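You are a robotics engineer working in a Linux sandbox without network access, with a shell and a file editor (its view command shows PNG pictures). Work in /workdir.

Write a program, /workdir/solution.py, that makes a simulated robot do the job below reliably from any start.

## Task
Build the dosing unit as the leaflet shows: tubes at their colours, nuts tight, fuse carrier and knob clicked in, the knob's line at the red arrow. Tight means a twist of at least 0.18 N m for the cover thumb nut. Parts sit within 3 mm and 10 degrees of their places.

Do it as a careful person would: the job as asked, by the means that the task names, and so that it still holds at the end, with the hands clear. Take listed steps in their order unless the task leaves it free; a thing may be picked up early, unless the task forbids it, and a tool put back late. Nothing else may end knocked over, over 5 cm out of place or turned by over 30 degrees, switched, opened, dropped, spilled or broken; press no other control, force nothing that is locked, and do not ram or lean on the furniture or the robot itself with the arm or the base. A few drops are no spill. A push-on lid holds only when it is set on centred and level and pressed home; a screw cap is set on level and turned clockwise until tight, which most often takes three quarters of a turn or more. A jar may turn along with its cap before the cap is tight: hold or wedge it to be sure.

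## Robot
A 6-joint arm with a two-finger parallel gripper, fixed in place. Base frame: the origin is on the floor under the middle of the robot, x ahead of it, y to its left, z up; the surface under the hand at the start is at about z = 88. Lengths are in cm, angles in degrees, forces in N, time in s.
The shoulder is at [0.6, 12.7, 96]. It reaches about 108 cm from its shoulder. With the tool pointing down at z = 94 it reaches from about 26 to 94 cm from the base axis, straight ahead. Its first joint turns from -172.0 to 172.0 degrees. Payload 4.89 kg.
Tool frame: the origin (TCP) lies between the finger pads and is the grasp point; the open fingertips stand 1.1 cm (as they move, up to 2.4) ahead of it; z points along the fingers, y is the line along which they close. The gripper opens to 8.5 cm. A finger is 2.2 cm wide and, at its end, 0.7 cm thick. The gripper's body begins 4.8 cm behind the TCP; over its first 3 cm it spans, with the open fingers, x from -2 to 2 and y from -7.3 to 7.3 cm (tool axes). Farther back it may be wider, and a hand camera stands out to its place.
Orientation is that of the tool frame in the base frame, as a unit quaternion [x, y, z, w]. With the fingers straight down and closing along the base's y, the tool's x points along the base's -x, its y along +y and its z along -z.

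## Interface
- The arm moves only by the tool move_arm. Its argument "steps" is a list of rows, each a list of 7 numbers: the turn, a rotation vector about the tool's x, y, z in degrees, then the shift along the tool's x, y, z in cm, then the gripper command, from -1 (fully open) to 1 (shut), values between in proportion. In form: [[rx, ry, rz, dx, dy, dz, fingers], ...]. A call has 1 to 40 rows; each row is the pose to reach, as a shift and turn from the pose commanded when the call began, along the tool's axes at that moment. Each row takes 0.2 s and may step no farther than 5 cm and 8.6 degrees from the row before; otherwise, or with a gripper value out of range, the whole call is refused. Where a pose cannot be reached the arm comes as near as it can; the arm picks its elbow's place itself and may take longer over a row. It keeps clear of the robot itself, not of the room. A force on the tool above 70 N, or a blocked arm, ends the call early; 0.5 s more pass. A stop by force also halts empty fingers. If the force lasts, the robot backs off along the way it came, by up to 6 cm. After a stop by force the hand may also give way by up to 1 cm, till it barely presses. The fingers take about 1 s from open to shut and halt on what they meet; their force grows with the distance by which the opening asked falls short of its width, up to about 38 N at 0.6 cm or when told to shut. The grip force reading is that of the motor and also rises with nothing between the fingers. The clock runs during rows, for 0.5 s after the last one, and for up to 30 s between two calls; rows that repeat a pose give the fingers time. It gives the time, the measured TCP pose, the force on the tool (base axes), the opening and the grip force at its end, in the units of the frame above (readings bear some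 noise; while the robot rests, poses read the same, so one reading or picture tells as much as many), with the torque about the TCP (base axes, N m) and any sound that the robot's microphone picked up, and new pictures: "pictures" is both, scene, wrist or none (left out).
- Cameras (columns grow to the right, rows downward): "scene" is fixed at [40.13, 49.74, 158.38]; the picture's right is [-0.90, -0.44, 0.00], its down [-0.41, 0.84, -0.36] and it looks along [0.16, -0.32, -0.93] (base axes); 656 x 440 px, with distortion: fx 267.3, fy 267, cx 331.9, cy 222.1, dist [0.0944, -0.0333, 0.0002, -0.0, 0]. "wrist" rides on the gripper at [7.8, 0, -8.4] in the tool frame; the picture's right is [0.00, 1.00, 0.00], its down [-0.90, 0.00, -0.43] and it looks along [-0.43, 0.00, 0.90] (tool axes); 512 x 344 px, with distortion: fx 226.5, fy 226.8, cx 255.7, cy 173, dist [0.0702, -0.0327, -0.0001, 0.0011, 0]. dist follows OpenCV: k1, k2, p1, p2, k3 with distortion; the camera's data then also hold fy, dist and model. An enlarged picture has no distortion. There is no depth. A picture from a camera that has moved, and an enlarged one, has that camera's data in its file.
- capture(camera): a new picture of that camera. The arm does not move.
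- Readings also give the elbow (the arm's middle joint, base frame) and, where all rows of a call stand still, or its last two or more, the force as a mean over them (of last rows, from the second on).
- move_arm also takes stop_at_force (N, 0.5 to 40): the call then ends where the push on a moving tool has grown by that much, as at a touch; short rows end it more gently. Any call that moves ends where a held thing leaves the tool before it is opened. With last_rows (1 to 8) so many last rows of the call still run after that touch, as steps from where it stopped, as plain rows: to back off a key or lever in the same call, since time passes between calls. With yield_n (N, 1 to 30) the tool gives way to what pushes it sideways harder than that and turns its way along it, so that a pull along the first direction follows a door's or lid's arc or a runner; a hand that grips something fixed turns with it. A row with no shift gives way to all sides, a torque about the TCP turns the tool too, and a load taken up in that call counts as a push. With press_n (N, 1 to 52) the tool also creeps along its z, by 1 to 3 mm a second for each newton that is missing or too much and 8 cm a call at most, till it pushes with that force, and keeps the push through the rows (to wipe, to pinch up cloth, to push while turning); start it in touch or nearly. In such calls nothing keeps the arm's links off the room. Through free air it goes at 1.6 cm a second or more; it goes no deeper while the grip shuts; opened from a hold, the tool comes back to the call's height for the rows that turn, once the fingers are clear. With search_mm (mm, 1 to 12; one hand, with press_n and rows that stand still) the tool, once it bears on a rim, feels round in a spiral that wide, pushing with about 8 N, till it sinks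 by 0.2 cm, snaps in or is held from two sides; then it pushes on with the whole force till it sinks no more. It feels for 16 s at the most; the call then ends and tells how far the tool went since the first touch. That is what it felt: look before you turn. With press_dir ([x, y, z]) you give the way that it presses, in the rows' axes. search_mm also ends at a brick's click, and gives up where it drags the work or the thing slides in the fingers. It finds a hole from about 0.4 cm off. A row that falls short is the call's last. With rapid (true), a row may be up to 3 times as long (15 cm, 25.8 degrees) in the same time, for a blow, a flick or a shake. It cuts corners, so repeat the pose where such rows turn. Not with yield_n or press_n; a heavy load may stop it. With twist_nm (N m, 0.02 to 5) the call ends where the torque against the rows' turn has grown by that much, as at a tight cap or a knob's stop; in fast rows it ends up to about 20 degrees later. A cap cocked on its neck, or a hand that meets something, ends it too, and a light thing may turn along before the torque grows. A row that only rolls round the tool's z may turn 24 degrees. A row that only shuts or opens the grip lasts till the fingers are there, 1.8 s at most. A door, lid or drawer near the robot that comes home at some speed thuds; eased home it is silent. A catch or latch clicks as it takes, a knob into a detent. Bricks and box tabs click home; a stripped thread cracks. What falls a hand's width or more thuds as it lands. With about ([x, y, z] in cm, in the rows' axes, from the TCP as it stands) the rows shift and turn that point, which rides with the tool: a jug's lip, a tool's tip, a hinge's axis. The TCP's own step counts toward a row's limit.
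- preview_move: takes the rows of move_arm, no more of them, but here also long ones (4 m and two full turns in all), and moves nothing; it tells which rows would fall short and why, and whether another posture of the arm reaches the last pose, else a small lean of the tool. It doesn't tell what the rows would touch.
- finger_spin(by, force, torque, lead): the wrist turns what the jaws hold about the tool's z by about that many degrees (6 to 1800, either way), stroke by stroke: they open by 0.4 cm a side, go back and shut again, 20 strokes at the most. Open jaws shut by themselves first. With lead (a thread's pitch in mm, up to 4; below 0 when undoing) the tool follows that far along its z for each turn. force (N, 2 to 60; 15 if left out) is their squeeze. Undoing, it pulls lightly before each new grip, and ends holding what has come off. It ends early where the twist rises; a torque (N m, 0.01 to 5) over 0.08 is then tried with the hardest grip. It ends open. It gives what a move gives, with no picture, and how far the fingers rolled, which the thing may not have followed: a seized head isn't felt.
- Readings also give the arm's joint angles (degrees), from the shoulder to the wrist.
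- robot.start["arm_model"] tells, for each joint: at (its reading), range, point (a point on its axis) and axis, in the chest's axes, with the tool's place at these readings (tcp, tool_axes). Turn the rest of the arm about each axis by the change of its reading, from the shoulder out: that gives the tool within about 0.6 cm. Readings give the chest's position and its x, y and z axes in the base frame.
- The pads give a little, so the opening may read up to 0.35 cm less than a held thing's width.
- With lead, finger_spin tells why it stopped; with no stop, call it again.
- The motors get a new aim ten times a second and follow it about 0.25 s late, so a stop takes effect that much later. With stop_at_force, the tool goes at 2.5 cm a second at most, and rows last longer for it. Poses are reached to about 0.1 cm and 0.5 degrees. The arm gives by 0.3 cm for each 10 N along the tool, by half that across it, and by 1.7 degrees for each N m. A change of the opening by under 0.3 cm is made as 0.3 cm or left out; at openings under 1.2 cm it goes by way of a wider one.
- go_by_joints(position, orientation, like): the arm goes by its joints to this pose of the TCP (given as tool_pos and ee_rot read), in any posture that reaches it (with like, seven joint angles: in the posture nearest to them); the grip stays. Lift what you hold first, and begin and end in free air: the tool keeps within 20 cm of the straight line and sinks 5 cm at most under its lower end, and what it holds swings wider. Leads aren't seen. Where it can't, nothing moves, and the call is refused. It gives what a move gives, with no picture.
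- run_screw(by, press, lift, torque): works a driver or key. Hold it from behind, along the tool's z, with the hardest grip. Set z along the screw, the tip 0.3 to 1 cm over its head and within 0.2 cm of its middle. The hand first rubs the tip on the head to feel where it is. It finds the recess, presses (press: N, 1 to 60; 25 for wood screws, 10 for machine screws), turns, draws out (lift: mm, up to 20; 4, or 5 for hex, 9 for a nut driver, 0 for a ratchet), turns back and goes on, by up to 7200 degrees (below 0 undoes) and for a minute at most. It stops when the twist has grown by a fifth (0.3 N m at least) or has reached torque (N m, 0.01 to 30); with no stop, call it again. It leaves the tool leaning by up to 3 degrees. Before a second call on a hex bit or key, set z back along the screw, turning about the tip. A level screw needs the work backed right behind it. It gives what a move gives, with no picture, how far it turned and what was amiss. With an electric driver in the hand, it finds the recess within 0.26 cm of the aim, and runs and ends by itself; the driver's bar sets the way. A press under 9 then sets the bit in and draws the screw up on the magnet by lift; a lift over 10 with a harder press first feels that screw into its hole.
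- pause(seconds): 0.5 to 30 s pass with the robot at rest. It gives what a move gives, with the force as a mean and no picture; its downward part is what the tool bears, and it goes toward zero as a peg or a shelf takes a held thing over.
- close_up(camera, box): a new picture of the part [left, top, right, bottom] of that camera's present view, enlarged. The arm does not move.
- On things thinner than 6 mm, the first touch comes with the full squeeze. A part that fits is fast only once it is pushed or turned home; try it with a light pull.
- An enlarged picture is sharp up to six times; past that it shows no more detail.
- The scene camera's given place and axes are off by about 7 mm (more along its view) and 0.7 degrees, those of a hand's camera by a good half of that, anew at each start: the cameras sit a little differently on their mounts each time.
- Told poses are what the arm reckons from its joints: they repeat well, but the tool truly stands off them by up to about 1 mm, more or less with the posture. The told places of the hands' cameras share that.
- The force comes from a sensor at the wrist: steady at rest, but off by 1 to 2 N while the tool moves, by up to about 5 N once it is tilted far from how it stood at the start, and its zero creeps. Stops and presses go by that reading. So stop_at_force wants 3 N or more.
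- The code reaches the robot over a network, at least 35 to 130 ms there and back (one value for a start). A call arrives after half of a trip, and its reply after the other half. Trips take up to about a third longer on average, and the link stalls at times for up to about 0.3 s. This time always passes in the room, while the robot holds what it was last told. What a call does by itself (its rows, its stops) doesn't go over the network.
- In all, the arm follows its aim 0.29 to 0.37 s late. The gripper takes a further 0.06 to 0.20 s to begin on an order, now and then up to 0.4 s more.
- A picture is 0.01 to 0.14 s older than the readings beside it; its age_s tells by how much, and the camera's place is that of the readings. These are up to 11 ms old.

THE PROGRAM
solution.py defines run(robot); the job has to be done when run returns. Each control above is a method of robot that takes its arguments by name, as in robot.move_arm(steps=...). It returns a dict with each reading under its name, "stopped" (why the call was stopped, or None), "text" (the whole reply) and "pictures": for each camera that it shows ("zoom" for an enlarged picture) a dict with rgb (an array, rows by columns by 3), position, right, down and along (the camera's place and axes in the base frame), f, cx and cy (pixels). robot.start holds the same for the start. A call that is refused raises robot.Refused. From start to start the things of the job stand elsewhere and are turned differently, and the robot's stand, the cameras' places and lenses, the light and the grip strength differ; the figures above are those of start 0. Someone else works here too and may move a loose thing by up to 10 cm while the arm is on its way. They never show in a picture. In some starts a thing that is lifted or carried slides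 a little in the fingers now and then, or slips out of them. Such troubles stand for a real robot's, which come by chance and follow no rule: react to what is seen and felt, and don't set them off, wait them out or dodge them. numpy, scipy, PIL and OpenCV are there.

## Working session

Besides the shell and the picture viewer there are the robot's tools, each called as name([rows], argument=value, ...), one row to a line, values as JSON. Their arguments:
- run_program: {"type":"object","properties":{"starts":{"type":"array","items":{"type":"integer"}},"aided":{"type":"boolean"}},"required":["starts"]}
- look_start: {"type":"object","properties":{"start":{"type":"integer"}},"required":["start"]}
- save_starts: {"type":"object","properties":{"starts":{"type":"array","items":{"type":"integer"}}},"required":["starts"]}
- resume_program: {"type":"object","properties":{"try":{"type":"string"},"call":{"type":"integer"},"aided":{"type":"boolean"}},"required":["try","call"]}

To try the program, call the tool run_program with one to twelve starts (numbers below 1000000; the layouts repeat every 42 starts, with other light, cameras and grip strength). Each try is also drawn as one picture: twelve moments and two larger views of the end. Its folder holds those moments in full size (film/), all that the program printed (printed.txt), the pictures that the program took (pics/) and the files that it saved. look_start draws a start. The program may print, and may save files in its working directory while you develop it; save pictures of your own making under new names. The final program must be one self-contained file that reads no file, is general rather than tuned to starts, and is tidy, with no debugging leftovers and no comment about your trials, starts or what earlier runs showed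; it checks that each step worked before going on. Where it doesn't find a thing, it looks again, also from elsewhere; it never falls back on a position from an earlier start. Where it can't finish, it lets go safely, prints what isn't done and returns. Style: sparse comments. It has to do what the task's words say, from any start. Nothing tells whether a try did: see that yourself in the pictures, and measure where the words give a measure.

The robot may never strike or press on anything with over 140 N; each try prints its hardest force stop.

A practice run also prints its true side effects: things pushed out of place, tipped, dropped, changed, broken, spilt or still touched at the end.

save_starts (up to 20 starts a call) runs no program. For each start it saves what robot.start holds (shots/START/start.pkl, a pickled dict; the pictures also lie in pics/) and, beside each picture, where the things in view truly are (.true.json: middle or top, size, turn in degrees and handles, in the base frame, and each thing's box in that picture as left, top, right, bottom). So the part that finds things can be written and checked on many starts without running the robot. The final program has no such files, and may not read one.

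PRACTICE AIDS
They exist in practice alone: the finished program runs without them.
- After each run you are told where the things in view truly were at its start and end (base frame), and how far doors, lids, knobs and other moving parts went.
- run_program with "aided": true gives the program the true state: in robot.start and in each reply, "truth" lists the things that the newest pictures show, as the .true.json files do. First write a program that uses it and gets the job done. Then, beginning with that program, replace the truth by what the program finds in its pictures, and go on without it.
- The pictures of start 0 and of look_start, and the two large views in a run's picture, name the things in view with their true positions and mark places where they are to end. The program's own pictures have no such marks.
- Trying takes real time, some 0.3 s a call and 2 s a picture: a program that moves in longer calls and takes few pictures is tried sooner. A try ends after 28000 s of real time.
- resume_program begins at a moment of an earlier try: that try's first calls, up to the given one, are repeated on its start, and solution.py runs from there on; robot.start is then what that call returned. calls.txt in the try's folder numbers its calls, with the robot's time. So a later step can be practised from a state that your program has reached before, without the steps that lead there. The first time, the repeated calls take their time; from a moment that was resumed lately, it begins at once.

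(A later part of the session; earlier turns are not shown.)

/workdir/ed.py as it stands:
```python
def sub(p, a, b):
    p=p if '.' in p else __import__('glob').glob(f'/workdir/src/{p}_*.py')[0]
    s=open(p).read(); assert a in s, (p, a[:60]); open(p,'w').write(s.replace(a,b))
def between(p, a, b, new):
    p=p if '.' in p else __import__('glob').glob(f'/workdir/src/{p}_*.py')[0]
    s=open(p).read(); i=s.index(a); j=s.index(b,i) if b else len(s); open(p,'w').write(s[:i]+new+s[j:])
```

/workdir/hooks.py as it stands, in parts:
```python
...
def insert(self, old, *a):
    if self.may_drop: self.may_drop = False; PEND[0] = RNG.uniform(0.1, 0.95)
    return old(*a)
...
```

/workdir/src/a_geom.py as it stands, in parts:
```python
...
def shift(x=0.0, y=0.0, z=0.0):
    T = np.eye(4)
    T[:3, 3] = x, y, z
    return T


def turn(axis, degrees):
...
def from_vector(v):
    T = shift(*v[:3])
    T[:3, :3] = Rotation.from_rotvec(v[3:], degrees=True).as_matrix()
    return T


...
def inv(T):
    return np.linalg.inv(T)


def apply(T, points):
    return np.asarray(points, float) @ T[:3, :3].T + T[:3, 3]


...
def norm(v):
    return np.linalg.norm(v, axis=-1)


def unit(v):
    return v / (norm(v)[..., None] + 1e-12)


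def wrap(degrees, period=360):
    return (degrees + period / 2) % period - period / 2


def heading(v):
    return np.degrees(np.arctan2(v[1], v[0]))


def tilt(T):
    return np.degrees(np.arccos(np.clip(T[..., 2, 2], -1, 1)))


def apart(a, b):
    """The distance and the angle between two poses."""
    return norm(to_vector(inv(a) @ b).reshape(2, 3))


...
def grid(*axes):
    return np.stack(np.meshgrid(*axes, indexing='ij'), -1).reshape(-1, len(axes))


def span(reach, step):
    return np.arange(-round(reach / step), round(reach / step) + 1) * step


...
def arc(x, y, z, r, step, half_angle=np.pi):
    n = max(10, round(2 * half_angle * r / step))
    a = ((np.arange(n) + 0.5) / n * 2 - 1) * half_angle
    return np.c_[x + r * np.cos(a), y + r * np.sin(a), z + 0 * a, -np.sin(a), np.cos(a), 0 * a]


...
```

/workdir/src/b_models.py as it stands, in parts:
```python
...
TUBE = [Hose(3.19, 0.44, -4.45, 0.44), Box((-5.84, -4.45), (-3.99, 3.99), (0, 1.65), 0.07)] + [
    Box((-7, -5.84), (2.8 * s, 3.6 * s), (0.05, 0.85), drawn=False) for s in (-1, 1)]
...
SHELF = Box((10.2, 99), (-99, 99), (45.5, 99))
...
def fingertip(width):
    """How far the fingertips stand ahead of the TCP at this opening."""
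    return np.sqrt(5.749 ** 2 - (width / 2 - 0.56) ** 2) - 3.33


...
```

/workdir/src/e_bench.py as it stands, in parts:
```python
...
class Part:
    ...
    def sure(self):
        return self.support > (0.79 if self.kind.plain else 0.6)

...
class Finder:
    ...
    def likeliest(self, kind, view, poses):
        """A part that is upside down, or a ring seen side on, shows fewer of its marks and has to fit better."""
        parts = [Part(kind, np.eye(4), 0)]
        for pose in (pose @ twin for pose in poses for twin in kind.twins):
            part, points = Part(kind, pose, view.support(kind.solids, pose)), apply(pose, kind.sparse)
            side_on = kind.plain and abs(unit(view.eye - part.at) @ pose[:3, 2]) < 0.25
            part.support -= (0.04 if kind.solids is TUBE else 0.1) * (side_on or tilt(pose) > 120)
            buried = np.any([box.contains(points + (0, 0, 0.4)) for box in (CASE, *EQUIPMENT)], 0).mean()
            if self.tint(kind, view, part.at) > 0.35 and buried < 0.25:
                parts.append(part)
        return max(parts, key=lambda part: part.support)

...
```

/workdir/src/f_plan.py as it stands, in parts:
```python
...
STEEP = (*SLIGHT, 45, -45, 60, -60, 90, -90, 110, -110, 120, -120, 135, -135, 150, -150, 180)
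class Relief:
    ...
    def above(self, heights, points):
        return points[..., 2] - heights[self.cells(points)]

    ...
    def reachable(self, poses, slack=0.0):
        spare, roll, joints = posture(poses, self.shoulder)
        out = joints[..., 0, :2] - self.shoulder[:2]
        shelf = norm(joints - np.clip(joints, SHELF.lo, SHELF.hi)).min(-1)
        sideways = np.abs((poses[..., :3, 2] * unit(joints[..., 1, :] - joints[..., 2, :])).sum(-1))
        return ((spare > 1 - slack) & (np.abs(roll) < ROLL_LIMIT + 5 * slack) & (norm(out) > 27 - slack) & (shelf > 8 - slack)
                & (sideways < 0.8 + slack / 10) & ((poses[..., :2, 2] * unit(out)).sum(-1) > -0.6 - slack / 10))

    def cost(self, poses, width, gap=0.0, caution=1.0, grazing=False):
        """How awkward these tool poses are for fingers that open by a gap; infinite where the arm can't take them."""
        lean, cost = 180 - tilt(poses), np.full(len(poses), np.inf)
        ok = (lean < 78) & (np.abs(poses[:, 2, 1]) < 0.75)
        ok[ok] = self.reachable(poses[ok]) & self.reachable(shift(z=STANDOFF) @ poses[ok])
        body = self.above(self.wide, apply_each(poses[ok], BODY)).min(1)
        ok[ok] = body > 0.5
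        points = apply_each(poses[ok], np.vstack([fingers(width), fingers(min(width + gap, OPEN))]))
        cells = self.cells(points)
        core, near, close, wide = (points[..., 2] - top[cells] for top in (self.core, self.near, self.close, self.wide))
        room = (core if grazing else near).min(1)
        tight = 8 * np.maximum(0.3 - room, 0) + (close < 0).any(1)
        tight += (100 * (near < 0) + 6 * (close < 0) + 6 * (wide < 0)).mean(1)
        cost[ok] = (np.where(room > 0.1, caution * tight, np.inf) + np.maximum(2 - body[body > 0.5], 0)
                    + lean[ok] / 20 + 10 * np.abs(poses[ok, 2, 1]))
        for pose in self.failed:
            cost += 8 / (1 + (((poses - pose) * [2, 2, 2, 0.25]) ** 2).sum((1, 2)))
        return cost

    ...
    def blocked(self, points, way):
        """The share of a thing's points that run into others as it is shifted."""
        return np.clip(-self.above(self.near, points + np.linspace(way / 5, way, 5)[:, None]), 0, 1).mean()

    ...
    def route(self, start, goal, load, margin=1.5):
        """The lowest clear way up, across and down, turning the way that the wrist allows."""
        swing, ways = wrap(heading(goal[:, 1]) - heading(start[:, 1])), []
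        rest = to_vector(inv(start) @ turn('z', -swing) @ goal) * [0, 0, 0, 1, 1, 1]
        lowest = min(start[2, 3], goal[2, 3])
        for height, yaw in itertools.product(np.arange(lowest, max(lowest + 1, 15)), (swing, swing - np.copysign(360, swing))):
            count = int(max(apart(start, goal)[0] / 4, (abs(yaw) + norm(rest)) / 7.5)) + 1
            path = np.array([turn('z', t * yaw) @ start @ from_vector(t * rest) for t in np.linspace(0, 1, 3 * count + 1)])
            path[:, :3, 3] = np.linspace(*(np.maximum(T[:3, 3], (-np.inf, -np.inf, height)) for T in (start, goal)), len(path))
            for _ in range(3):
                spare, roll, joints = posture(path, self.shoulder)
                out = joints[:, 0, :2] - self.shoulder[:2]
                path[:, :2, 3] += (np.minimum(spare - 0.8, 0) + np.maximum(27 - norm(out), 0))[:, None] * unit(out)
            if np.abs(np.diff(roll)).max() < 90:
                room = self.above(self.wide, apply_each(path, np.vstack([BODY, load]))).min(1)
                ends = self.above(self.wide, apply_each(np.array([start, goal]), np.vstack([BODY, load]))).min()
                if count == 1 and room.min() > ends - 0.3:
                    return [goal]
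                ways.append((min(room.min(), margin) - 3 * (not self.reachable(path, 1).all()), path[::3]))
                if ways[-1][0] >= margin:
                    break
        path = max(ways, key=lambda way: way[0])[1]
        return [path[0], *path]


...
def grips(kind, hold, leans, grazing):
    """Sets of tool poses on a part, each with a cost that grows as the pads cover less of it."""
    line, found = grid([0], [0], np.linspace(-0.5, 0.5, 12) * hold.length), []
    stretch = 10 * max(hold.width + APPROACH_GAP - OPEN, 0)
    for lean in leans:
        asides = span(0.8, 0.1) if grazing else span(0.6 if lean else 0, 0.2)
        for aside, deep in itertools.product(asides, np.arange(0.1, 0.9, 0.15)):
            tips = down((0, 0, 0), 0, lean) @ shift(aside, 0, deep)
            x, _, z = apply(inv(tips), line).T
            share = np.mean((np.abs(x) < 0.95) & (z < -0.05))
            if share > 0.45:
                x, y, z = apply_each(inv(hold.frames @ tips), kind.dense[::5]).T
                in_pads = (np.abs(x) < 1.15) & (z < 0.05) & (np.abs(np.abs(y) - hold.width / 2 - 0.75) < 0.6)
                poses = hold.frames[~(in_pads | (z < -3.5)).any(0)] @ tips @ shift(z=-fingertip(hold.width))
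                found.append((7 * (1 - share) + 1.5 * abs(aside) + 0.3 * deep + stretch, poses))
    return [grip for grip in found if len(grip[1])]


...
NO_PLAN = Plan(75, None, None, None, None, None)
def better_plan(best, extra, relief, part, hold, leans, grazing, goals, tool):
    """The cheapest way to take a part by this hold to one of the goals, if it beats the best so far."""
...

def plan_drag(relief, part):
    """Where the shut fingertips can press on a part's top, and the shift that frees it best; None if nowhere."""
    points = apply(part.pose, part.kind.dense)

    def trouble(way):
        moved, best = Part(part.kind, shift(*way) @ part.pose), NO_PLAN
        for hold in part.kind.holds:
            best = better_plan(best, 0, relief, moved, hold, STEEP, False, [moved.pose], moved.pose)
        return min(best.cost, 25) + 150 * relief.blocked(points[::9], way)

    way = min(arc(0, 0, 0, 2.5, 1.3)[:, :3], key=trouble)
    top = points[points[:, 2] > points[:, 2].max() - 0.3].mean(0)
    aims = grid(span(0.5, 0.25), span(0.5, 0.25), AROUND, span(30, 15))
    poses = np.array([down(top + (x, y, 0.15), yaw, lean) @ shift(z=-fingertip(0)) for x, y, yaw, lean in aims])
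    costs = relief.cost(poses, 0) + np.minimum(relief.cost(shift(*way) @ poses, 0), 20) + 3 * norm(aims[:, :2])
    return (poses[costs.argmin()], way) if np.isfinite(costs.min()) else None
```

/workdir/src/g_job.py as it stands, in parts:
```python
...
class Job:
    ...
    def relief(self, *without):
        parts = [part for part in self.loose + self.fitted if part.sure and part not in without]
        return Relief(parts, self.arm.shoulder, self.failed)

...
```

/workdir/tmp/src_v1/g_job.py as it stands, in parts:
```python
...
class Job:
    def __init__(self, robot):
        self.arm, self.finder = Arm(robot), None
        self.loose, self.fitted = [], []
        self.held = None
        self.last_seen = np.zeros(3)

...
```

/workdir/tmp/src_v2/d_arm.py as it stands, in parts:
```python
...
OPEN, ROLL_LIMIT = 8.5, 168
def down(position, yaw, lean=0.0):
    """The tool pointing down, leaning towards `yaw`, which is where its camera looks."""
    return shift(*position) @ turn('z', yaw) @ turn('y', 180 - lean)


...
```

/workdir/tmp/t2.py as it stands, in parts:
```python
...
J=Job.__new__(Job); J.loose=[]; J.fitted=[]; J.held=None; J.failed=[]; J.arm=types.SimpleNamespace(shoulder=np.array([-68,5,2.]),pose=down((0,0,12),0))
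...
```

```bash
cd /workdir && cat src/g_job.py
```

```text
# ---------------------------------------------------------------- the job

SURFACE, LIKELY = 88.0, 0.55
STATIONS = [(7, -14), (7, 12), (7, 36), (-12, 32), (-28, 30), (-28, 0), (-28, -30), (-12, -32), (7, -38)]

# From how far above and in front a part comes down, how proud it may then stand, and the turns at which it fits.
Fitting = collections.namedtuple('Fitting', 'rise front proud turns')
FITTINGS = {'rotor': Fitting(3.8, 0, 0.3, (0, 180)), 'roller': Fitting(2.4, 0, 0.35, AROUND),
            'tube': Fitting(2.8, 0.1, 0.3, [0]), 'cover': Fitting(2.2, 0, 0.3, [0]),
            'nut': Fitting(1.9, 0, 0.8, range(0, 360, 20)), 'knob': Fitting(2.0, 0, 0.8, [0]),
            'fuse': Fitting(1.9, 0, 0.95, AROUND)}


class Mishap(Exception):
    """An attempt went wrong, and another may work."""


class Stuck(Exception):
    """A step can't be done."""


class Job:
    def __init__(self, robot):
        self.arm, self.finder = Arm(robot), None
        self.loose, self.fitted, self.failed, self.vacant = [], [], [], []
        self.held = None
        self.last_seen = np.zeros(3)

    # ------------------------------------------------------------ looking

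    def find_unit(self):
        """Returns the unit's rough pose and a view of all of it."""
        arm, height = self.arm, SURFACE - TABLE
        for aside in (0, -35, 35, 0):
            score, guess = max((spot_unit(view, height) for view in (arm.overview(), arm.look())), key=lambda f: f[0])
            if score > 0.5:
                arm.move(guess @ down((-7, 0, 15), 0), rest=1)
                view = arm.look()
                guess = spot_unit(view, height)[1]
                guesses = [guess @ turn('z', yaw) @ shift(z=z) for yaw, z in grid(span(3, 1), span(1, 0.5))]
                for _, guess in scan(UNIT, guesses, view, 1.5, 0.25)[:1]:
                    guess = fit(UNIT, guess, view, [1, 1, 1, 0.5, 0.5, 2], 0.6)
                if view.support(UNIT, guess) > 0.35:
                    return guess, view
            arm.move(down((55, aside, SURFACE + 35), 0), rest=1)
        raise Stuck('the unit is not in sight')

    def study_unit(self):
        """Takes the unit's frame for all later poses, and returns the labels' colours and the arrow's heading."""
        arm, (guess, view) = self.arm, self.find_unit()
        white = np.median(view.colours(apply(guess, grid([-10.3, -9.3], [-15, -12, -9, -2, 0, 2, 9, 12, 15], [0]))), (0, 1))
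        labels = [view.colours(apply(guess, grid(LABEL + span(0.6, 0.3), y + span(3, 0.2), [0]))) / white for y in PUMPS]
        colours = max(itertools.permutations(TUBE_COLOURS),
                      key=lambda names: sum(tinted(label, TUBE_COLOURS[name]).sum() for label, name in zip(labels, names)))
        guess, views = shift(*guess[:3, 3]) @ turn('z', heading(guess[:, 0])), []
        for at, yaw, lean in (((-3, 5, 11), -70, 25), ((-2, 0, 10), 0, -15), ((-3, -5, 11), 70, 25), ((-1, 0, 11), 0, 20)):
            arm.move(guess @ down(at, yaw, lean), rest=2)
            views += [arm.look(apply(guess, (-4, y, 0)), 7) for y in (-6, 6)]
        self.finder, (arm.origin, arm.mount) = Finder(white), fit_mount(guess, views)
        knob, dial = np.array([*KNOB_AT, 0]), arc(0, 0, 0, 1.85, 0.03)[:, :3]
        redness = self.look(knob, 3).colours(knob + dial)[0] / white @ [1, -1, 0]
        return colours, heading(dial[redness > 0.5 * redness.max()].sum(0))

    def look(self, point, radius):
        near = [part.model for part in self.fitted if norm(part.at - point) < 9]
        return self.arm.look(point, radius, [(UNIT, np.eye(4)), *near])

    def known(self, kind):
        """The loose parts of this kind, or else the likeliest of the doubtful ones."""
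        parts = sorted((part for part in self.loose if part.kind is kind), key=lambda part: -part.support)
        return [part for part in parts if part.sure] or parts[:1]

    def missing(self, kind):
        return sum(part.kind is kind and part.sure for part in self.loose + self.fitted) < kind.count

    def inspect(self, kind, lead, astray=False, guesses=()):
        """Takes a close look at a lead and notes the part, if it is there."""
        view = self.look(lead, 9.5 if kind.solids is TUBE and astray else kind.zoom)
        part = self.finder.examine(kind, view, lead, astray)
        if astray and part.support < 0.87:
            relief = self.relief(*(other for other in self.loose if other.kind is kind and other.covers(lead)))
            other = self.finder.examine_anyhow(kind, view, lead, relief, guesses)
            part = other if other.support > part.support + 0.08 else part
        part.support -= 0.04 * sum(norm(place - part.at) < 1.5 for place in self.vacant)
        if part.support < LIKELY or any(other.kind is kind and norm(other.at - part.at) < 1 for other in self.fitted):
            return None
        part.astray = astray
        same = [other for other in self.loose if other.kind is kind and part.covers(other.at)]
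        part = max([part] + same, key=lambda other: other.support)
        self.loose = [other for other in self.loose if other not in same] + [part]
        return part

    def glance(self, astray=None):
        """Notes the missing parts that show from here. The kind `astray` is sought in any place and pose."""
        view, relief = self.arm.look(blockers=[(UNIT, np.eye(4))]), self.relief(*self.loose)
        for kind in filter(self.missing, KINDS.values()):
            alike = [part for part in self.loose + self.fitted if part.kind is kind and part.sure]
            for pixel in self.finder.leads(kind, view, alike, kind is astray):
                lead = relief.behind(view, pixel, kind.middle[2])
                if kind.grey and any(part.sure and part.covers(lead) and (part.kind is kind or not part.kind.flat)
                                     for part in self.loose + alike):
                    continue
                on_bench = lead[0] < (21 if lead[1] > -5 else 30) and abs(lead[1]) < 58
                if self.missing(kind) and on_bench and view.sees(lead[None])[0] and (kind is astray or lead[2] < -1):
                    self.inspect(kind, lead, kind is astray)

    def survey(self, enough, astray=None):
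        """Looks from over the place last seen and then from all over the bench, until it has seen enough."""
        for yaw in (0, 90, -90) if astray else (0,):
            pose = down((*np.minimum(self.last_seen[:2], (15, 45)), 12), yaw)
            stations = [pose] + [down((*at, 12), yaw) @ shift(x=-LENS[0]) for at in STATIONS]
            stations += [down((0, y, 12), yaw) for y in (-10, 10) if astray]
            while stations and not enough():
                near = self.last_seen if astray else pose[:3, 3]
                pose = stations.pop(np.argmin([norm(station[:3, 3] - near) for station in stations]))
                while posture(pose, self.arm.shoulder)[0] < 1.5:
                    pose = shift(*unit(self.arm.shoulder - pose[:3, 3])[:2] / 2) @ pose
                with contextlib.suppress(Mishap):
                    self.travel(pose, OPEN)
                self.glance(astray)

    def unit_error(self, view, place):
        """How far the unit seems to stand off in this view, about this place."""
        return fit(UNIT, np.eye(4), view, [0.1, 0.1, 0.01, 0.01, 0.01, 0.03], 0.15, place)

    # ------------------------------------------------------------ handling

    def relief(self, *without):
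        parts = [part for part in self.loose + self.fitted if part.sure and part not in without]
        return Relief(parts, self.arm.shoulder, self.failed)

    def move(self, *goals, **options):
        """A move that notices the loss of the part in the hand."""
        free = self.arm.move(*goals, **options)
        if self.held and (self.arm.width < 0.25 or 'left the tool' in self.arm.reply['text']):
            self.held, self.last_seen = None, self.arm.pose[:3, 3]
            raise Mishap('it left the fingers')
        return free

    def travel(self, goal, width=None):
        """Goes up and across, then feels its way down."""
        load = fingers(self.arm.width)
        load = np.vstack([load, apply(self.held.pose, self.held.kind.sparse) if self.held else fingers(width)])
        path = self.relief().route(self.arm.pose, goal, load)
        free = self.move(*path, width=width, rest=1)
        if free and not within(path[-1], goal, 0.01, 0.1):
            free = self.move(goal, rest=1, stop_at_force=10)
        if not free:
            self.failed.append(goal)
            raise Mishap('the arm was stopped on its way')

    def choose(self, parts, seats):
        on_unit = [part for part in parts if part.at[2] > -1]
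        return plan_move([(self.relief(part), part) for part in on_unit or parts], seats, self.arm.pose)

    def drag(self, part):
        """Draws a part that can't be gripped towards the open, with the shut fingertips on its top."""
        plan = plan_drag(self.relief(part), part)
        self.loose.remove(part)
        self.last_seen = part.at
        if plan is None:
            self.vacant.append(part.at)
            return
        pose, way = plan
        self.travel(shift(z=STANDOFF) @ pose, 0)
        self.arm.move(shift(z=-0.6) @ pose, step=0.2, stop_at_force=3)
        pressing = dict(press_n=5, press_dir=(-pose[2, :3]).tolist())
        self.arm.move(rest=4, **pressing)
        self.arm.move(shift(*way) @ self.arm.pose, step=0.2, stop_at_force=15, **pressing)

    def approach(self, kind, seats):
        """Goes over a part of this kind and returns a plan made from a fresh look at it."""
        parts = self.known(kind)
        if not parts:
            raise Stuck(f'no {kind.name} is in sight')
        for looks in range(5):
            plan = self.choose(parts, seats)
            if plan is NO_PLAN:
                self.drag(max(parts, key=lambda part: part.at[2]))
                raise Mishap('there was no room to take it')
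            above = backed(plan.part.pose @ plan.grip, STANDOFF)
            if looks and within(self.arm.pose, above, 1.2, 22):
                return plan
            widest = min(plan.width + (5 if kind.flat else 3), OPEN)
            self.travel(above, self.relief().opening(above, plan.opening, widest))
            if looks == 4:
                return plan
            self.loose.remove(plan.part)
            self.last_seen = plan.part.at
            parts = [self.inspect(kind, plan.part.at, plan.part.astray, [plan.part.pose])]
            if parts == [None]:
                self.vacant.append(plan.part.at)
                raise Mishap('it is no longer there')

    def grasp(self, plan):
        arm, pose = self.arm, plan.part.pose @ plan.grip
        self.failed.append(pose)
        arm.move(backed(pose, STANDOFF), width=plan.opening, rest=3, stop_at_force=10)
        if not arm.move(pose, stop_at_force=8) and not within(arm.pose, pose, 0.3, 5):
            raise Mishap('the fingers met something')
        arm.move(width=0, rest=2)
        if abs(arm.width - plan.width) > 0.35:
            raise Mishap('the fingers did not close on it')
        self.failed.pop()
        self.loose.remove(plan.part)
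        self.held = Part(plan.part.kind, inv(arm.pose) @ plan.part.pose)
        if not self.move(shift(z=STANDOFF) @ pose, step=1.5):
            raise Mishap('it did not come up')

    def release(self):
        arm, self.held = self.arm, None
        arm.move(width=min(arm.width + RELEASE_GAP, OPEN), rest=2)
        arm.move(backed(arm.pose, np.clip(12 - arm.pose[2, 3], 0, STANDOFF)), step=1.5)

    def measure_hold(self):
        """Sees how the part now lies between the pads, and returns the view."""
        arm, kind = self.arm, self.held.kind
        pads, expected = arm.pose @ shift(z=fingertip(arm.width) - 0.6), arm.pose @ self.held.pose
        view = self.look(apply(expected, (0, 0, 0.5)), kind.zoom)
        turns = span(8, 4) if kind.name in ('nut', 'knob') else [0]
        swung = [pads @ turn('y', a) @ inv(pads) @ expected @ turn('z', b) for a in span(36, 3 if kind.flat else 6) for b in turns]
        guesses = [expected] + distinct(scan(kind.solids, swung, view, 1.2, 0.12, pads[:3, ::2].T), 1)
        for _, pose in scan(kind.solids, [expected @ turn('z', b) for b in turns], view, 0.18, 0.06, pads[:3, :2].T)[:1]:
            guesses[0] = pose
        poses = [fit(kind.solids, guess, view, [0.15, 0.03, 0.15, 0.5, 3, 3], frame=pads) for guess in guesses]
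        if abs((inv(arm.pose) @ poses[0])[2, 3] - self.held.pose[2, 3]) < 0.12 and not kind.flat:
            poses[0] = fit(kind.solids, guesses[0], view, [0.15, 0.03, 0.003, 0.5, 3, 3], frame=pads)
        supports = [view.support(kind.solids, pose) for pose in poses]
        best = -1 if supports[-1] > supports[0] + 0.08 else 0
        self.held = Part(kind, inv(arm.pose) @ poses[best], supports[best])
        view.blockers.append((kind.solids, poses[best]))
        return view

    def hover(self, goal):
        """Brings the part to a goal in free air and returns a view from there."""
        for _ in range(3):
            self.travel(goal @ inv(self.held.pose))
            view = self.measure_hold()
            if within(self.arm.pose @ self.held.pose, goal, 0.3, 4):
                break
        return view

    def lower(self, goal, rise, force, front=0.0):
        """Lowers the part until it bears, and tells how far above the goal that is."""
        pose = goal @ inv(self.held.pose)
        self.move(shift(-front, 0, rise) @ pose)
        way = [(-front, 0, 0.55 * rise), (0, 0, 0.35 * rise), (0, 0, -0.2 - 0.035 * force)]
        self.move(*(shift(*at) @ pose for at in way), step=0.3, stop_at_force=force)
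        return self.arm.pose[2, 3] - pose[2, 3]

    def set_down(self, goal):
        """Puts the part down; a flat one that is stood aslant tips upright, and has to be found again."""
        part = Part(self.held.kind, goal)
        self.hover(shift(z=1.5) @ goal)
        self.lower(goal, 1.5, 4)
        self.release()
        part.astray, self.last_seen = True, part.at
        if not (part.kind.flat and 20 < tilt(goal) < 90):
            self.loose.append(part)

    def recover(self):
        """Frees the hand after a mishap; a part that it still holds is put on a free spot."""
        with contextlib.suppress(Mishap):
            if self.held:
                relief, part = self.relief(), Part(self.held.kind, self.arm.pose @ self.held.pose)
                goals = np.array([goal for rests in resting_ways(part) for goal in set_downs(relief, part, rests)])
                costs = relief.cost(shift(z=1) @ goals.reshape(-1, 4, 4) @ inv(self.held.pose), self.arm.width)
                if np.isfinite(costs).any():
                    return self.set_down(goals[costs.argmin()])
        if self.held:
            self.arm.move(shift(z=TABLE - self.arm.pose[2, 3]) @ self.arm.pose, step=0.5, stop_at_force=4)
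        self.release()

    # ------------------------------------------------------------ assembling

    def insert(self, seat, fitting):
        """Lowers the part on to its seat, and returns the seat as it was seen from close by."""
        for force in (6, 8, 10, 12):
            seen = self.unit_error(self.hover(shift(z=fitting.rise) @ seat), seat) @ seat
            if self.held.support < 0.4:
                raise Mishap('it lies badly in the fingers')
            if self.lower(seen, fitting.rise, force, fitting.front) < fitting.proud:
                return seen
            self.move(shift(z=fitting.rise) @ seat @ inv(self.held.pose), step=1)
        self.failed.append(seat @ inv(self.held.pose))
        raise Mishap('it did not go on')

    def tighten(self, seat):
        """Runs the nut down in long strokes, then turns it on in small steps while reading the twist."""
        arm, self.held = self.arm, None
        for _ in range(12):
            height = max(arm.pose[2, 3], seat[2, 3] + fingertip(2.5) + 0.3)
            arm.move(width=3.4)
            arm.move(down((*seat[:2, 3], height), heading(arm.pose[:, 1]) - 90))
            arm.spin(-ROLL_LIMIT - arm.roll, 3.4)
            free = arm.spin(2 * ROLL_LIMIT, 0, lead=0.1, twist_nm=0.08)
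            if arm.width < 2:
                raise Mishap('it came off the stud')
            if not free:
                break
        arm.spin(min(-arm.roll, 0), 3.4)
        zero, twists = np.mean([arm.twist() for _ in range(4)]), []
        while len(twists) < 40 and sum(twists[-2:]) < 0.5:
            arm.spin(3, 0, step=2)
            twists.append(abs(arm.reply['wrist_torque'][2] - zero))
        self.release()
        if 'crack' in arm.heard:
            raise Stuck('a thread is stripped')
        if sorted(twists)[-2:][0] < 0.2:
            raise Stuck('a nut did not come tight')

    def click(self, kind, seat):
        """Presses the part home, first as it is held and then with the shut fingertips."""
        arm = self.arm
        if 'snap' not in arm.heard:
            self.move(shift(z=-0.7) @ seat @ inv(self.held.pose), step=0.15, stop_at_force=18)
        self.release()
        for force in (30, 40):
            if 'snap' not in arm.heard:
                pose = down(apply(seat, (0, 0, kind.height + fingertip(0))), heading(arm.pose[:, 1]) - 90)
                arm.move(shift(z=2.5) @ pose, width=0, rest=3)
                arm.move(shift(z=-1.5) @ pose, step=0.2, stop_at_force=force)
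                if force == 40 and 'snap' not in arm.heard:
                    arm.move(rest=12, press_n=52)
                arm.move(shift(z=3) @ pose)
        if 'snap' not in arm.heard:
            raise Mishap('it did not click')

    def seated(self, kind, seat):
        """Looks at a part that was let go of on its seat, and notes it as fitted."""
        self.arm.move(width=OPEN)
        view = self.look(apply(seat, (0, 0, 1)), kind.zoom)
        turns = kind.looks if kind.name in ('nut', 'knob') else [0]
        spread = [0.1, 0.1, 0.2, 2, 2, 5] if kind.flat else [0.03, 0.03, 0.3, 1, 1, 5]
        guesses = distinct(scan(kind.solids, [seat @ turn('z', a) for a in turns], view, 1.8, 0.15, np.eye(3)[2:]), 1)
        poses = [fit(kind.solids, guess, view, spread) for guess in [seat] + guesses]
        pose = max(poses, key=lambda pose: view.support(kind.solids, pose))
        if view.support(kind.solids, pose) < 0.45:
            raise Mishap('it is not on its seat')
        view.blockers.append((kind.solids, pose))
        off = to_vector(inv(self.unit_error(view, seat) @ seat) @ pose)
        if norm(off[:3]) > 0.3 or norm(off[3:5]) > 6 or (abs(off[5]) > 9 and kind.name not in ('nut', 'roller', 'fuse')):
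            raise Mishap('it sits askew')
        self.fitted.append(Part(kind, seat @ turn('z', off[5])))
        return self.fitted[-1].pose

    def attempt(self, kind, seat):
        """Returns the pose of the fitted part, or None if it was only put where it is easier to take."""
        fitting = FITTINGS[kind.name.split()[-1]]
        plan = self.approach(kind, [seat @ turn('z', a) for a in fitting.turns])
        self.grasp(plan)
        if not within(plan.goal, seat, 1, 360):
            return self.set_down(plan.goal)
        self.arm.heard, self.last_seen = '', seat[:3, 3]
        seen = self.insert(plan.goal, fitting)
        if kind.name in ('knob', 'fuse'):
            self.click(kind, seen)
        elif kind.name == 'nut':
            self.tighten(seen)
        else:
            self.release()
        return self.seated(kind, plan.goal)

    def install(self, name, seat):
        kind, self.failed = KINDS[name], []
        for astray in (None, kind):
            self.survey(lambda: any(part.sure for part in self.known(kind)), astray)
        for _ in range(16):
            try:
                pose = self.attempt(kind, seat)
                if pose is not None:
                    return pose
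            except Mishap as mishap:
                print(f'{name}: {mishap}')
                self.recover()
            self.survey(lambda: not self.missing(kind), kind)
        raise Stuck(f'the {name} did not go on')

    def build(self):
        colours, arrow = self.study_unit()
        self.survey(lambda: not any(map(self.missing, KINDS.values())))
        rotors = [self.install('rotor', shift(0, y, 0.06)) for y in PUMPS]
        for rotor, x in itertools.product(rotors, (PIN, -PIN)):
            self.install('roller', shift(*apply(rotor, (x, 0, 0.35))))
        for colour, y in zip(colours, PUMPS):
            self.install(colour + ' tube', shift(0, y, 0.8))
        for y in PUMPS:
            self.install('cover', shift(0, y, 2.6))
        for y in PUMPS:
            self.install('nut', shift(STUD, y, 2.9))
        self.install('knob', shift(*KNOB_AT, 0.2) @ turn('z', arrow))
        self.install('fuse', shift(*FUSE_AT))

    def leave(self):
        """Lets go of anything held and lifts the open hand clear."""
        if self.finder:
            self.recover()
            with contextlib.suppress(Mishap):
                self.travel(down((-18, 0, 14), 0), OPEN)

    def undone(self):
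        left = {name: kind.count - sum(part.kind is kind for part in self.fitted) for name, kind in KINDS.items()}
        return ', '.join(f'{count} x {name}' for name, count in left.items() if count)


def run(robot):
    job = Job(robot)
    try:
        job.build()
        print('The dosing unit is built.')
    except (Stuck, robot.Refused) as reason:
        print(f'Not finished: {reason}. Not fitted: {job.undone()}.')
    job.leave()
```

```bash
cd /workdir && cat ed.py tmp/t2.py tmp/t9.py tmp/t11.py load.py; cat tmp/t4.py | head -50; ls runs
```

```text
def sub(p, a, b):
    p=p if '.' in p else __import__('glob').glob(f'/workdir/src/{p}_*.py')[0]
    s=open(p).read(); assert a in s, (p, a[:60]); open(p,'w').write(s.replace(a,b))
def between(p, a, b, new):
    p=p if '.' in p else __import__('glob').glob(f'/workdir/src/{p}_*.py')[0]
    s=open(p).read(); i=s.index(a); j=s.index(b,i) if b else len(s); open(p,'w').write(s[:i]+new+s[j:])
exec(open('/workdir/load.py').read())
import types
J=Job.__new__(Job); J.loose=[]; J.fitted=[]; J.held=None; J.failed=[]; J.arm=types.SimpleNamespace(shoulder=np.array([-68,5,2.]),pose=down((0,0,12),0))
def desc(T): return f'y{wrap(heading(T[:,1])-90):.0f}t{180-tilt(T):.0f}'
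seats={'rotor':shift(0,0,.06),'roller':shift(1.8,0,.41),'nut':shift(STUD,0,2.9),'knob':shift(*KNOB_AT,.2),'fuse':shift(*FUSE_AT),'cover':shift(0,0,2.6),'blue tube':shift(0,0,.8)}
for name,seat in seats.items():
    k=KINDS[name]; fi=FITTINGS[name.split()[-1]]
    for nm,R in (('up',np.eye(4)),('side',turn('x',90)@turn('z',0 if name=='rotor' else 37)),('flip',turn('x',180))):
        if k.flat and nm=='side': continue
        P=shift(11,3,0)@turn('z',int(sys.argv[1]))@turn('y',(11 if name=='cover' else 6 if k.flat else 0)*(nm=='flip'))@R@shift(*-k.middle); P[2,3]+=MAT+.03-apply(P,k.dense)[:,2].min()
        if k.flat: P=shift(-33)@shift(z=-1.2)@P
        part=Part(k,P); out=[]
        for it in range(5):
            t=time.time(); p=J.choose([part],[seat@turn('z',a) for a in fi.turns])
            if p is NO_PLAN: out.append(f'NONE {time.time()-t:.0f}s'); break
            out.append(f'w{p.width} c{p.cost:.0f} {desc(part.pose@p.grip)}>{desc(p.goal@p.grip)} T{tilt(p.goal):.0f} {time.time()-t:.0f}s')
            if within(p.goal,seat,1,360): break
            part=Part(k,p.goal if not(k.flat and 20<tilt(p.goal)<90) else shift(*p.goal[:2,3],ground(p.goal[:3,3]))); part.astray=True
        print(name,nm,' | '.join(out))
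exec(open('/workdir/tmp/t4.py').read().split("if __name__")[0])
U,_=parts_of(8); J.arm=types.SimpleNamespace(shoulder=apply(inv(U),SHOULDER),pose=down((0,0,12),0),origin=U)
def show(tag,part,seat):
    t=time.time(); p=J.choose([part],[seat@turn('z',a) for a in FITTINGS[part.kind.name.split()[-1]].turns]); t1=time.time()
    d=plan_drag(J.relief(),part)
    print(tag,part.at,'NONE' if p is NO_PLAN else f'w{p.width} c{p.cost:.1f} {desc(part.pose@p.grip)} T{tilt(p.goal):.0f}',f'{t1-t:.0f}s', d and (desc(d[0]),d[1].round(1)),f'{time.time()-t1:.0f}s')
for r in records('020_start8'):
    if r['tag'].startswith('ex_cover') and r['n'] in (85,1151): show(r['n'],Part(KINDS['cover'],r['pose']),seats['cover'])
J.fitted=[Part(KINDS['rotor'],shift(0,y,.06)) for y in PUMPS]; k=KINDS['roller']
for tag,P in (('up',shift(.05,1.9,0)),('up2',shift(-3.4,1.5,0)),('up3',shift(-1.5,1.7,0)),('ly',shift(-.1,13.55,0)@turn('z',90)@k.lying),('lx',shift(-.1,13.65,0)@k.lying),('lx2',shift(-3.4,11,0)@turn('z',80)@k.lying),('betw',shift(-1,5.5,0)@turn('z',20)@k.lying),('behind',shift(6.7,3,MAT)@turn('z',90)@k.lying),('behind up',shift(6.7,3,MAT)),('front',shift(-12.9,3,TABLE)@turn('z',90)@k.lying)):
    show(tag,Part(k,P),seats['roller'])
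exec(open('/workdir/load.py').read())
D=pickle.load(open('tmp/cases.pkl','rb')); ims=[]
def pv(T): return f'{T[:3,3].round(1)} y{heading(T[:,0]):.0f} t{tilt(T):.0f}'
def ctx(r):
    k=KINDS[r['kind']]
    parts=[Part(KINDS[n],p) for n,p in r['fitted']]+[Part(KINDS[n],p) for n,p in r['loose'] if n!=k.name and n not in('roller',)]
    return k,viewof(r),Finder(r['white']),Relief(parts,np.zeros(3),[])
if __name__=='__main__':
  for (run,n),r in D.items():
    if r['kind']!=sys.argv[1] or (sys.argv[2:] and str(n) not in sys.argv[2:]): continue
    k,v,F,rel=ctx(r); t=time.time()
    a=F.examine(k,v,r['lead'],True); t1=time.time(); b=F.examine_anyhow(k,v,r['lead'],rel,[])
    print(run[4:],n,f'{a.support:.2f}',pv(a.pose),'|',f'{b.support:.2f}',pv(b.pose),f'{t1-t:.0f}+{time.time()-t1:.0f}s')
    p=b if b.support>a.support+.08 else a
    ims.append(overlay(v,[p.model],tag=f'{n} {p.support:.2f} t{tilt(p.pose):.0f}'))
  mont(ims,cols=3,w=500,out=f'tmp/{sys.argv[1]}.png')
import glob,sys
sys.path.insert(0,'/workdir'); sys.path.insert(0,'/workdir/tmp')
for _p in sorted(glob.glob('/workdir/src/*.py'))+['/workdir/dev.py']:
    exec(compile(open(_p).read(),_p,'exec'))
from mont import mont
def undist(p):
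    K=np.array([[p['f'],0,p['cx']],[0,p['fy'],p['cy']],[0,0,1]]); K2=K.copy(); K2[1,1]=p['f']
    return {**p,'rgb':cv2.undistort(p['rgb'],K,np.array(p['dist']),None,K2)}
def true_unit(s):
    from lay2 import frame
    R,o,t,a=frame(s%42)
    return shift(*o,94)@turn('z',a)@shift(-3.55,2.04)
def toolT(e):
    T=shift(*e['p']); T[:3,:3]=Rotation.from_quat(e['q']).as_matrix(); return T
def survey(run):
    L=pickle.load(open(run+'/log.pkl','rb')); info=[e for e in L if 'unit' in e][0]; U,M=info['unit'],info['mount']
    import os; f=run.replace('runs/','tmp/cal_')+'.pkl'
    if os.path.exists(f): U,M=pickle.load(open(f,'rb'))
    es=[e for e in L if e.get('cam')=='wrist' and 'dist' not in e['pic']]
    return U,M,[View(e['pic'],U,M,[(hand(e['w']),inv(U)@toolT(e))]) for e in es],es
def truths(es,U):
    seen={}
    for e in es:
        for t in e['truth'] or []:
            if 'centre' in t: seen[(t['name'],tuple(np.round(t['centre'],0)))]={**t,'u':apply(inv(U),t['centre'])}
    return [t for k,t in sorted(seen.items())]
def getwhite(v,U):
    P=(grid([-10.3,-9.3],[-15,-12,-9,-2,0,2,9,12,15],[0]))
    return np.median(sample(v.smooth,v.project(P[v.sees(P)])[None])[0],0)
def records(run):
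    with open(f'/workdir/runs/{run}/views.pkl','rb') as f:
        while True:
            try: yield pickle.load(f)
            except EOFError: return
def viewof(r):
    C=r['camera']
    return View(dict(rgb=cv2.imdecode(r['png'],1),position=C[:3,3],right=C[:3,0],down=C[:3,1],along=C[:3,2],f=r['f'],cx=r['centre'][0],cy=r['centre'][1]),
                blockers=[(hand(r['w']),r['tool']),(UNIT,np.eye(4))]+[(KINDS[n].solids,p) for n,p in r['fitted']])
exec(open('/workdir/load.py').read())
import types,json
from lay2 import frame
J=Job.__new__(Job); J.loose=[]; J.fitted=[]; J.held=None; J.failed=[]
def desc(T): return f'y{wrap(heading(T[:,1])-90):.0f}t{180-tilt(T):.0f}'
seats={'rotor':shift(0,0,.06),'roller':shift(1.8,0,.41),'nut':shift(STUD,0,2.9),'knob':shift(*KNOB_AT,.2),'fuse':shift(*FUSE_AT),'cover':shift(0,-11.8,2.6),'blue tube':shift(0,0,.8)}
def parts_of(s):
    U=true_unit(s); out=[]
    for t in frame(s)[2]:
        n={'rotor':'rotor','roller':'roller','cartridge':'blue tube','cover':'cover','nut':'nut'}[t['name'].split()[-1]]; k=KINDS[n]
        c=apply(inv(U),t['centre']); yaw=t['yaw']-heading(U[:,0])+90
        mid=(k.dense.min(0)+k.dense.max(0))/2
        P=shift(*c[:2],ground(c))@turn('z',yaw)@shift(-mid[0],0,0)
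        if k.flat and abs(c[2]-mid[2]-P[2,3])>.09:
            T=tippings(k,P)
            if T: P=min(T,key=lambda T:abs(apply(T,mid)[2]-c[2]))
        out.append(Part(k,P))
    return U,out
if __name__=='__main__':
  for s in range(42):
    U,J.loose=parts_of(s); J.arm=types.SimpleNamespace(shoulder=apply(inv(U),SHOULDER),pose=down((0,0,12),0),origin=U)
    for part in J.loose:
        k=part.kind; seat=seats[k.name]; t=time.time()
        p=J.choose([part],[seat@turn('z',a) for a in FITTINGS[k.name.split()[-1]].turns])
        if p is NO_PLAN: print(s,k.name,part.at.round(1),f'yaw{heading(part.pose[:,0]):.0f} t{tilt(part.pose):.0f} NONE')
        elif p.cost>4.5 or not within(p.goal,seat,1,360): print(s,k.name,part.at.round(1),f'yaw{heading(part.pose[:,0]):.0f} t{tilt(part.pose):.0f} w{p.width} c{p.cost:.1f} {desc(part.pose@p.grip)}',within(p.goal,seat,1,360),f'{time.time()-t:.0f}s')
002_start1
005_start0
006_start0
007_start0
008_start0
009_start0
010_start0
011_start1
011_start11
011_start18
011_start7
012_start19
012_start39
012_start44
012_start46
012_start52
012_start54
012_start65
012_start76
013_start18
013_start39
014_start1
014_start18
014_start39
014_start7
015_start39
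016_start2
016_start3
016_start4
016_start5
017_start6
017_start8
018_start3
019_start0
020_start26
020_start8
021_start12
021_start21
021_start27
021_start8
```

```bash
cd /workdir && cp -r src tmp/src_ctx_start && cat > tmp/e1.py <<'EOF'
import sys; sys.path.insert(0,'.')
from ed import *
sub('e',"return self.support > (0.79 if self.kind.plain else 0.6)","return self.support > (0.79 if self.kind.name == 'roller' else 0.62)")
sub('e',"part.support -= (0.04 if kind.solids is TUBE else 0.1) * (side_on or tilt(pose) > 120)",
 "part.support -= 0.11 * kind.size * side_on or (0.04 if kind.flat or kind.grey else 0.1) * (tilt(pose) > 120)")
sub('g',"part = other if other.support > part.support + 0.08 else part","part = other if other.support > part.support + (0.02 if kind.flat else 0.08) else part")
sub('f',"asides = span(0.8, 0.1) if grazing else span(0.6 if lean else 0, 0.2)","asides = span(0.8, 0.1) if grazing else span(0.8 if lean else 0, 0.2)")
sub('f',"+ lean[ok] / 20 + 10","+ lean[ok] / 30 + (lean[ok] / 45) ** 2 + 10")
between('f',"        shelf = norm(joints","    def cost(",'''        room = np.minimum(norm(joints - np.clip(joints, SHELF.lo, SHELF.hi)), self.above(self.wide, joints)).min(-1)
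        sideways = np.abs((poses[..., :3, 2] * unit(joints[..., 1, :] - joints[..., 2, :])).sum(-1))
        outwards = (poses[..., :2, 2] * unit(out)).sum(-1)
        return np.all([spare > 1 - slack, np.abs(roll) < ROLL_LIMIT + 5 * slack, norm(out) > 27 - slack,
                       room > 8 - slack, sideways < 0.8 + slack / 10, outwards > -0.6 - slack / 10], 0)

''')
between('f',"        swing, ways = wrap(","            path[:, :3, 3] =",'''        axis = np.cross(start[:3, 2], goal[:3, 2])
        tip = np.r_[0, 0, 0, unit(axis) * heading((start[:3, 2] @ goal[:3, 2], norm(axis)))]
        short = heading((inv(from_vector(tip) @ start) @ goal)[:, 0])
        lowest, ways = min(start[2, 3], goal[2, 3]), []
        for height, spin in itertools.product(np.arange(lowest, max(lowest + 1, 15)), (short, short - np.copysign(360, short))):
            count = int(max(apart(start, goal)[0] / 4, (abs(spin) + norm(tip)) / 7.5)) + 1
            path = np.array([from_vector(t * tip) @ start @ turn('z', t * spin) for t in np.linspace(0, 1, 3 * count + 1)])
''')
sub('g',"on_bench = lead[0] < (21","on_bench = -33 < lead[0] < (21")
sub('g',"for _ in range(16):","for _ in range(12):")
between('f',"def plan_drag(",None,'''def plan_drag(relief, laden, part, tried):
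    """Where the shut fingertips can press on a part, and the untried shift that frees it best; None if nowhere.

    `laden` is the relief with the part in it.
    """
    points = apply(part.pose, part.kind.dense[::9])

    def trouble(way):
        moved, best = Part(part.kind, shift(*way) @ part.pose), NO_PLAN
        for hold in part.kind.holds:
            best = better_plan(best, 0, relief, moved, hold, STEEP, False, [moved.pose], moved.pose)
        repeats = sum(norm(moved.at - place) < 2 for place in tried)
        return min(best.cost, 25) + 150 * relief.blocked(points, way) + 20 * repeats + way @ unit(part.at - relief.shoulder)

    way = min(arc(0, 0, 0, 2.5, 1.3)[:, :3], key=trouble)
    tops = points[laden.above(laden.wide, points) > -0.15]
    tips = [down((0, 0, 0.25), yaw, lean) @ shift(z=-fingertip(0)) for yaw, lean in grid(range(0, 360, 30), span(30, 15))]
    poses = np.array([shift(*top) @ tip for top in tops[::len(tops) // 40 + 1] for tip in tips]).reshape(-1, 4, 4)
    costs = laden.cost(poses, 0) + np.minimum(relief.cost(shift(*way) @ poses, 0), 20)
    costs += 6 * norm((poses @ (0, 0, fingertip(0), 1))[:, :2] - points.mean(0)[:2]) / part.kind.size
    return (poses[costs.argmin()], way) if np.isfinite(costs).any() else None
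''')
sub('g',"plan = plan_drag(self.relief(part), part)","plan = plan_drag(self.relief(part), self.relief(), part, self.dragged)")
sub('g',"        pose, way = plan\n","        pose, way = plan\n        self.dragged.append(part.at + way)\n")
sub('g',"self.loose, self.fitted, self.failed, self.vacant = [], [], [], []","self.loose, self.fitted = [], []\n        self.failed, self.vacant, self.dragged = [], [], []")
sub('tmp/t9.py',"d=plan_drag(J.relief(),part)","J.loose=[part]; d=plan_drag(J.relief(part),J.relief(),part,[]); J.loose=[]")
EOF
python3 tmp/e1.py && export OMP_NUM_THREADS=1 OPENBLAS_NUM_THREADS=1 && (python3 tmp/t2.py 20 > tmp/o1.txt 2>&1 & python3 tmp/t9.py > tmp/o2.txt 2>&1; wait; cat tmp/o1.txt tmp/o2.txt)
```

```text
rotor up w1.6 c2 y-160t0>y-180t0 T0 0s
rotor side w4.1 c16 y110t30>y105t60 T0 3s | w1.6 c1 y15t0>y0t0 T0 0s
rotor flip w4.8 c39 y110t30>y90t60 T90 7s | w4.8 c25 y-90t0>y-150t0 T90 4s | w4.1 c21 y-150t60>y-105t30 T0 3s | w1.6 c1 y-15t0>y0t0 T0 0s
roller up w1.78 c1 y-10t0>y-0t0 T0 1s
roller side w1.78 c17 y110t31>y150t60 T0 2s | w1.78 c1 y15t0>y-0t0 T0 1s
roller flip w1.78 c48 y-10t0>y-20t0 T180 5s | w1.78 c54 y-5t0>y-5t0 T180 8s | w1.78 c54 y-5t0>y-5t0 T180 7s | w1.78 c54 y-5t0>y-5t0 T180 7s | w1.78 c54 y-5t0>y-5t0 T180 7s
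nut up w2.5 c1 y0t0>y0t0 T0 0s
nut side w2.5 c16 y-70t45>y-30t45 T0 2s | w2.5 c1 y10t0>y-20t0 T0 0s
nut flip w2.5 c31 y80t45>y150t45 T90 2s | w2.5 c19 y-30t30>y90t60 T0 2s | w2.5 c1 y10t0>y-20t0 T0 0s
knob up w2.4 c0 y-10t0>y-30t0 T0 1s
knob side w2.4 c15 y110t31>y150t60 T0 2s | w2.4 c0 y0t0>y-90t0 T0 1s
knob flip w2.4 c30 y80t45>y150t45 T90 2s | w2.4 c18 y-30t30>y90t60 T0 2s | w2.4 c0 y0t0>y-150t0 T0 1s
fuse up w1.7 c0 y5t0>y0t0 T0 1s
fuse side w1.7 c15 y110t31>y150t60 T0 2s | w1.7 c0 y0t0>y-15t0 T0 1s
fuse flip w1.3 c27 y80t45>y150t45 T90 4s | w1.7 c18 y-30t30>y-75t60 T0 2s | w1.7 c0 y0t0>y-15t0 T0 1s
cover up w1.2 c0 y-70t0>y-90t0 T0 0s
cover flip w8.4 c35 y-160t49>y-30t60 T60 3s | w1.2 c1 y-90t0>y-90t0 T0 0s
blue tube up w1.4 c0 y-70t0>y-90t0 T0 0s
blue tube flip w7.98 c32 y-160t54>y-30t60 T60 4s | w1.4 c1 y-90t0>y-90t0 T0 0s
85 [ 19.6  -33.8   -4.73] w1.2 c18.1 y-166t48 T0 2s ('y-150t15', array([-0.6,  2.4,  0. ])) 11s
1151 [ 19.64 -33.8   -4.72] w1.2 c63.6 y-166t48 T0 13s ('y-150t15', array([-0.6,  2.4,  0. ])) 8s
up [0.05 1.9  1.23] w1.78 c6.2 y-105t0 T0 2s ('y0t0', array([-2.4, -0.6,  0. ])) 17s
up2 [-3.4   1.5   1.23] w1.78 c4.1 y-75t0 T0 1s ('y120t0', array([ 0.6, -2.4,  0. ])) 18s
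up3 [-1.5   1.7   1.23] w1.78 c5.5 y-75t0 T0 1s ('y60t0', array([-1.8, -1.8,  0. ])) 19s
ly [-0.1  13.55  0.9 ] w1.78 c28.6 y-90t30 T90 3s ('y90t0', array([-2.4, -0.6,  0. ])) 13s
lx [-0.1  13.65  0.9 ] w1.67 c61.0 y90t0 T90 18s ('y150t0', array([-2.4,  0.6,  0. ])) 14s
lx2 [-3.4 11.   0.9] w1.78 c31.4 y80t15 T90 2s ('y0t0', array([ 1.8, -1.8,  0. ])) 14s
betw [-1.   5.5  0.9] w1.67 c58.9 y110t0 T90 19s ('y30t0', array([2.4, 0.6, 0. ])) 17s
behind [ 6.7  3.  -3.9] NONE 16s ('y0t15', array([ 2.4, -0.6,  0. ])) 13s
behind up [ 6.7   3.   -3.56] w1.78 c9.0 y-165t20 T0 1s ('y0t15', array([ 2.4, -0.6,  0. ])) 18s
front [-12.9   3.   -5.1] NONE 19s ('y0t15', array([-1.8, -1.8,  0. ])) 15s
```

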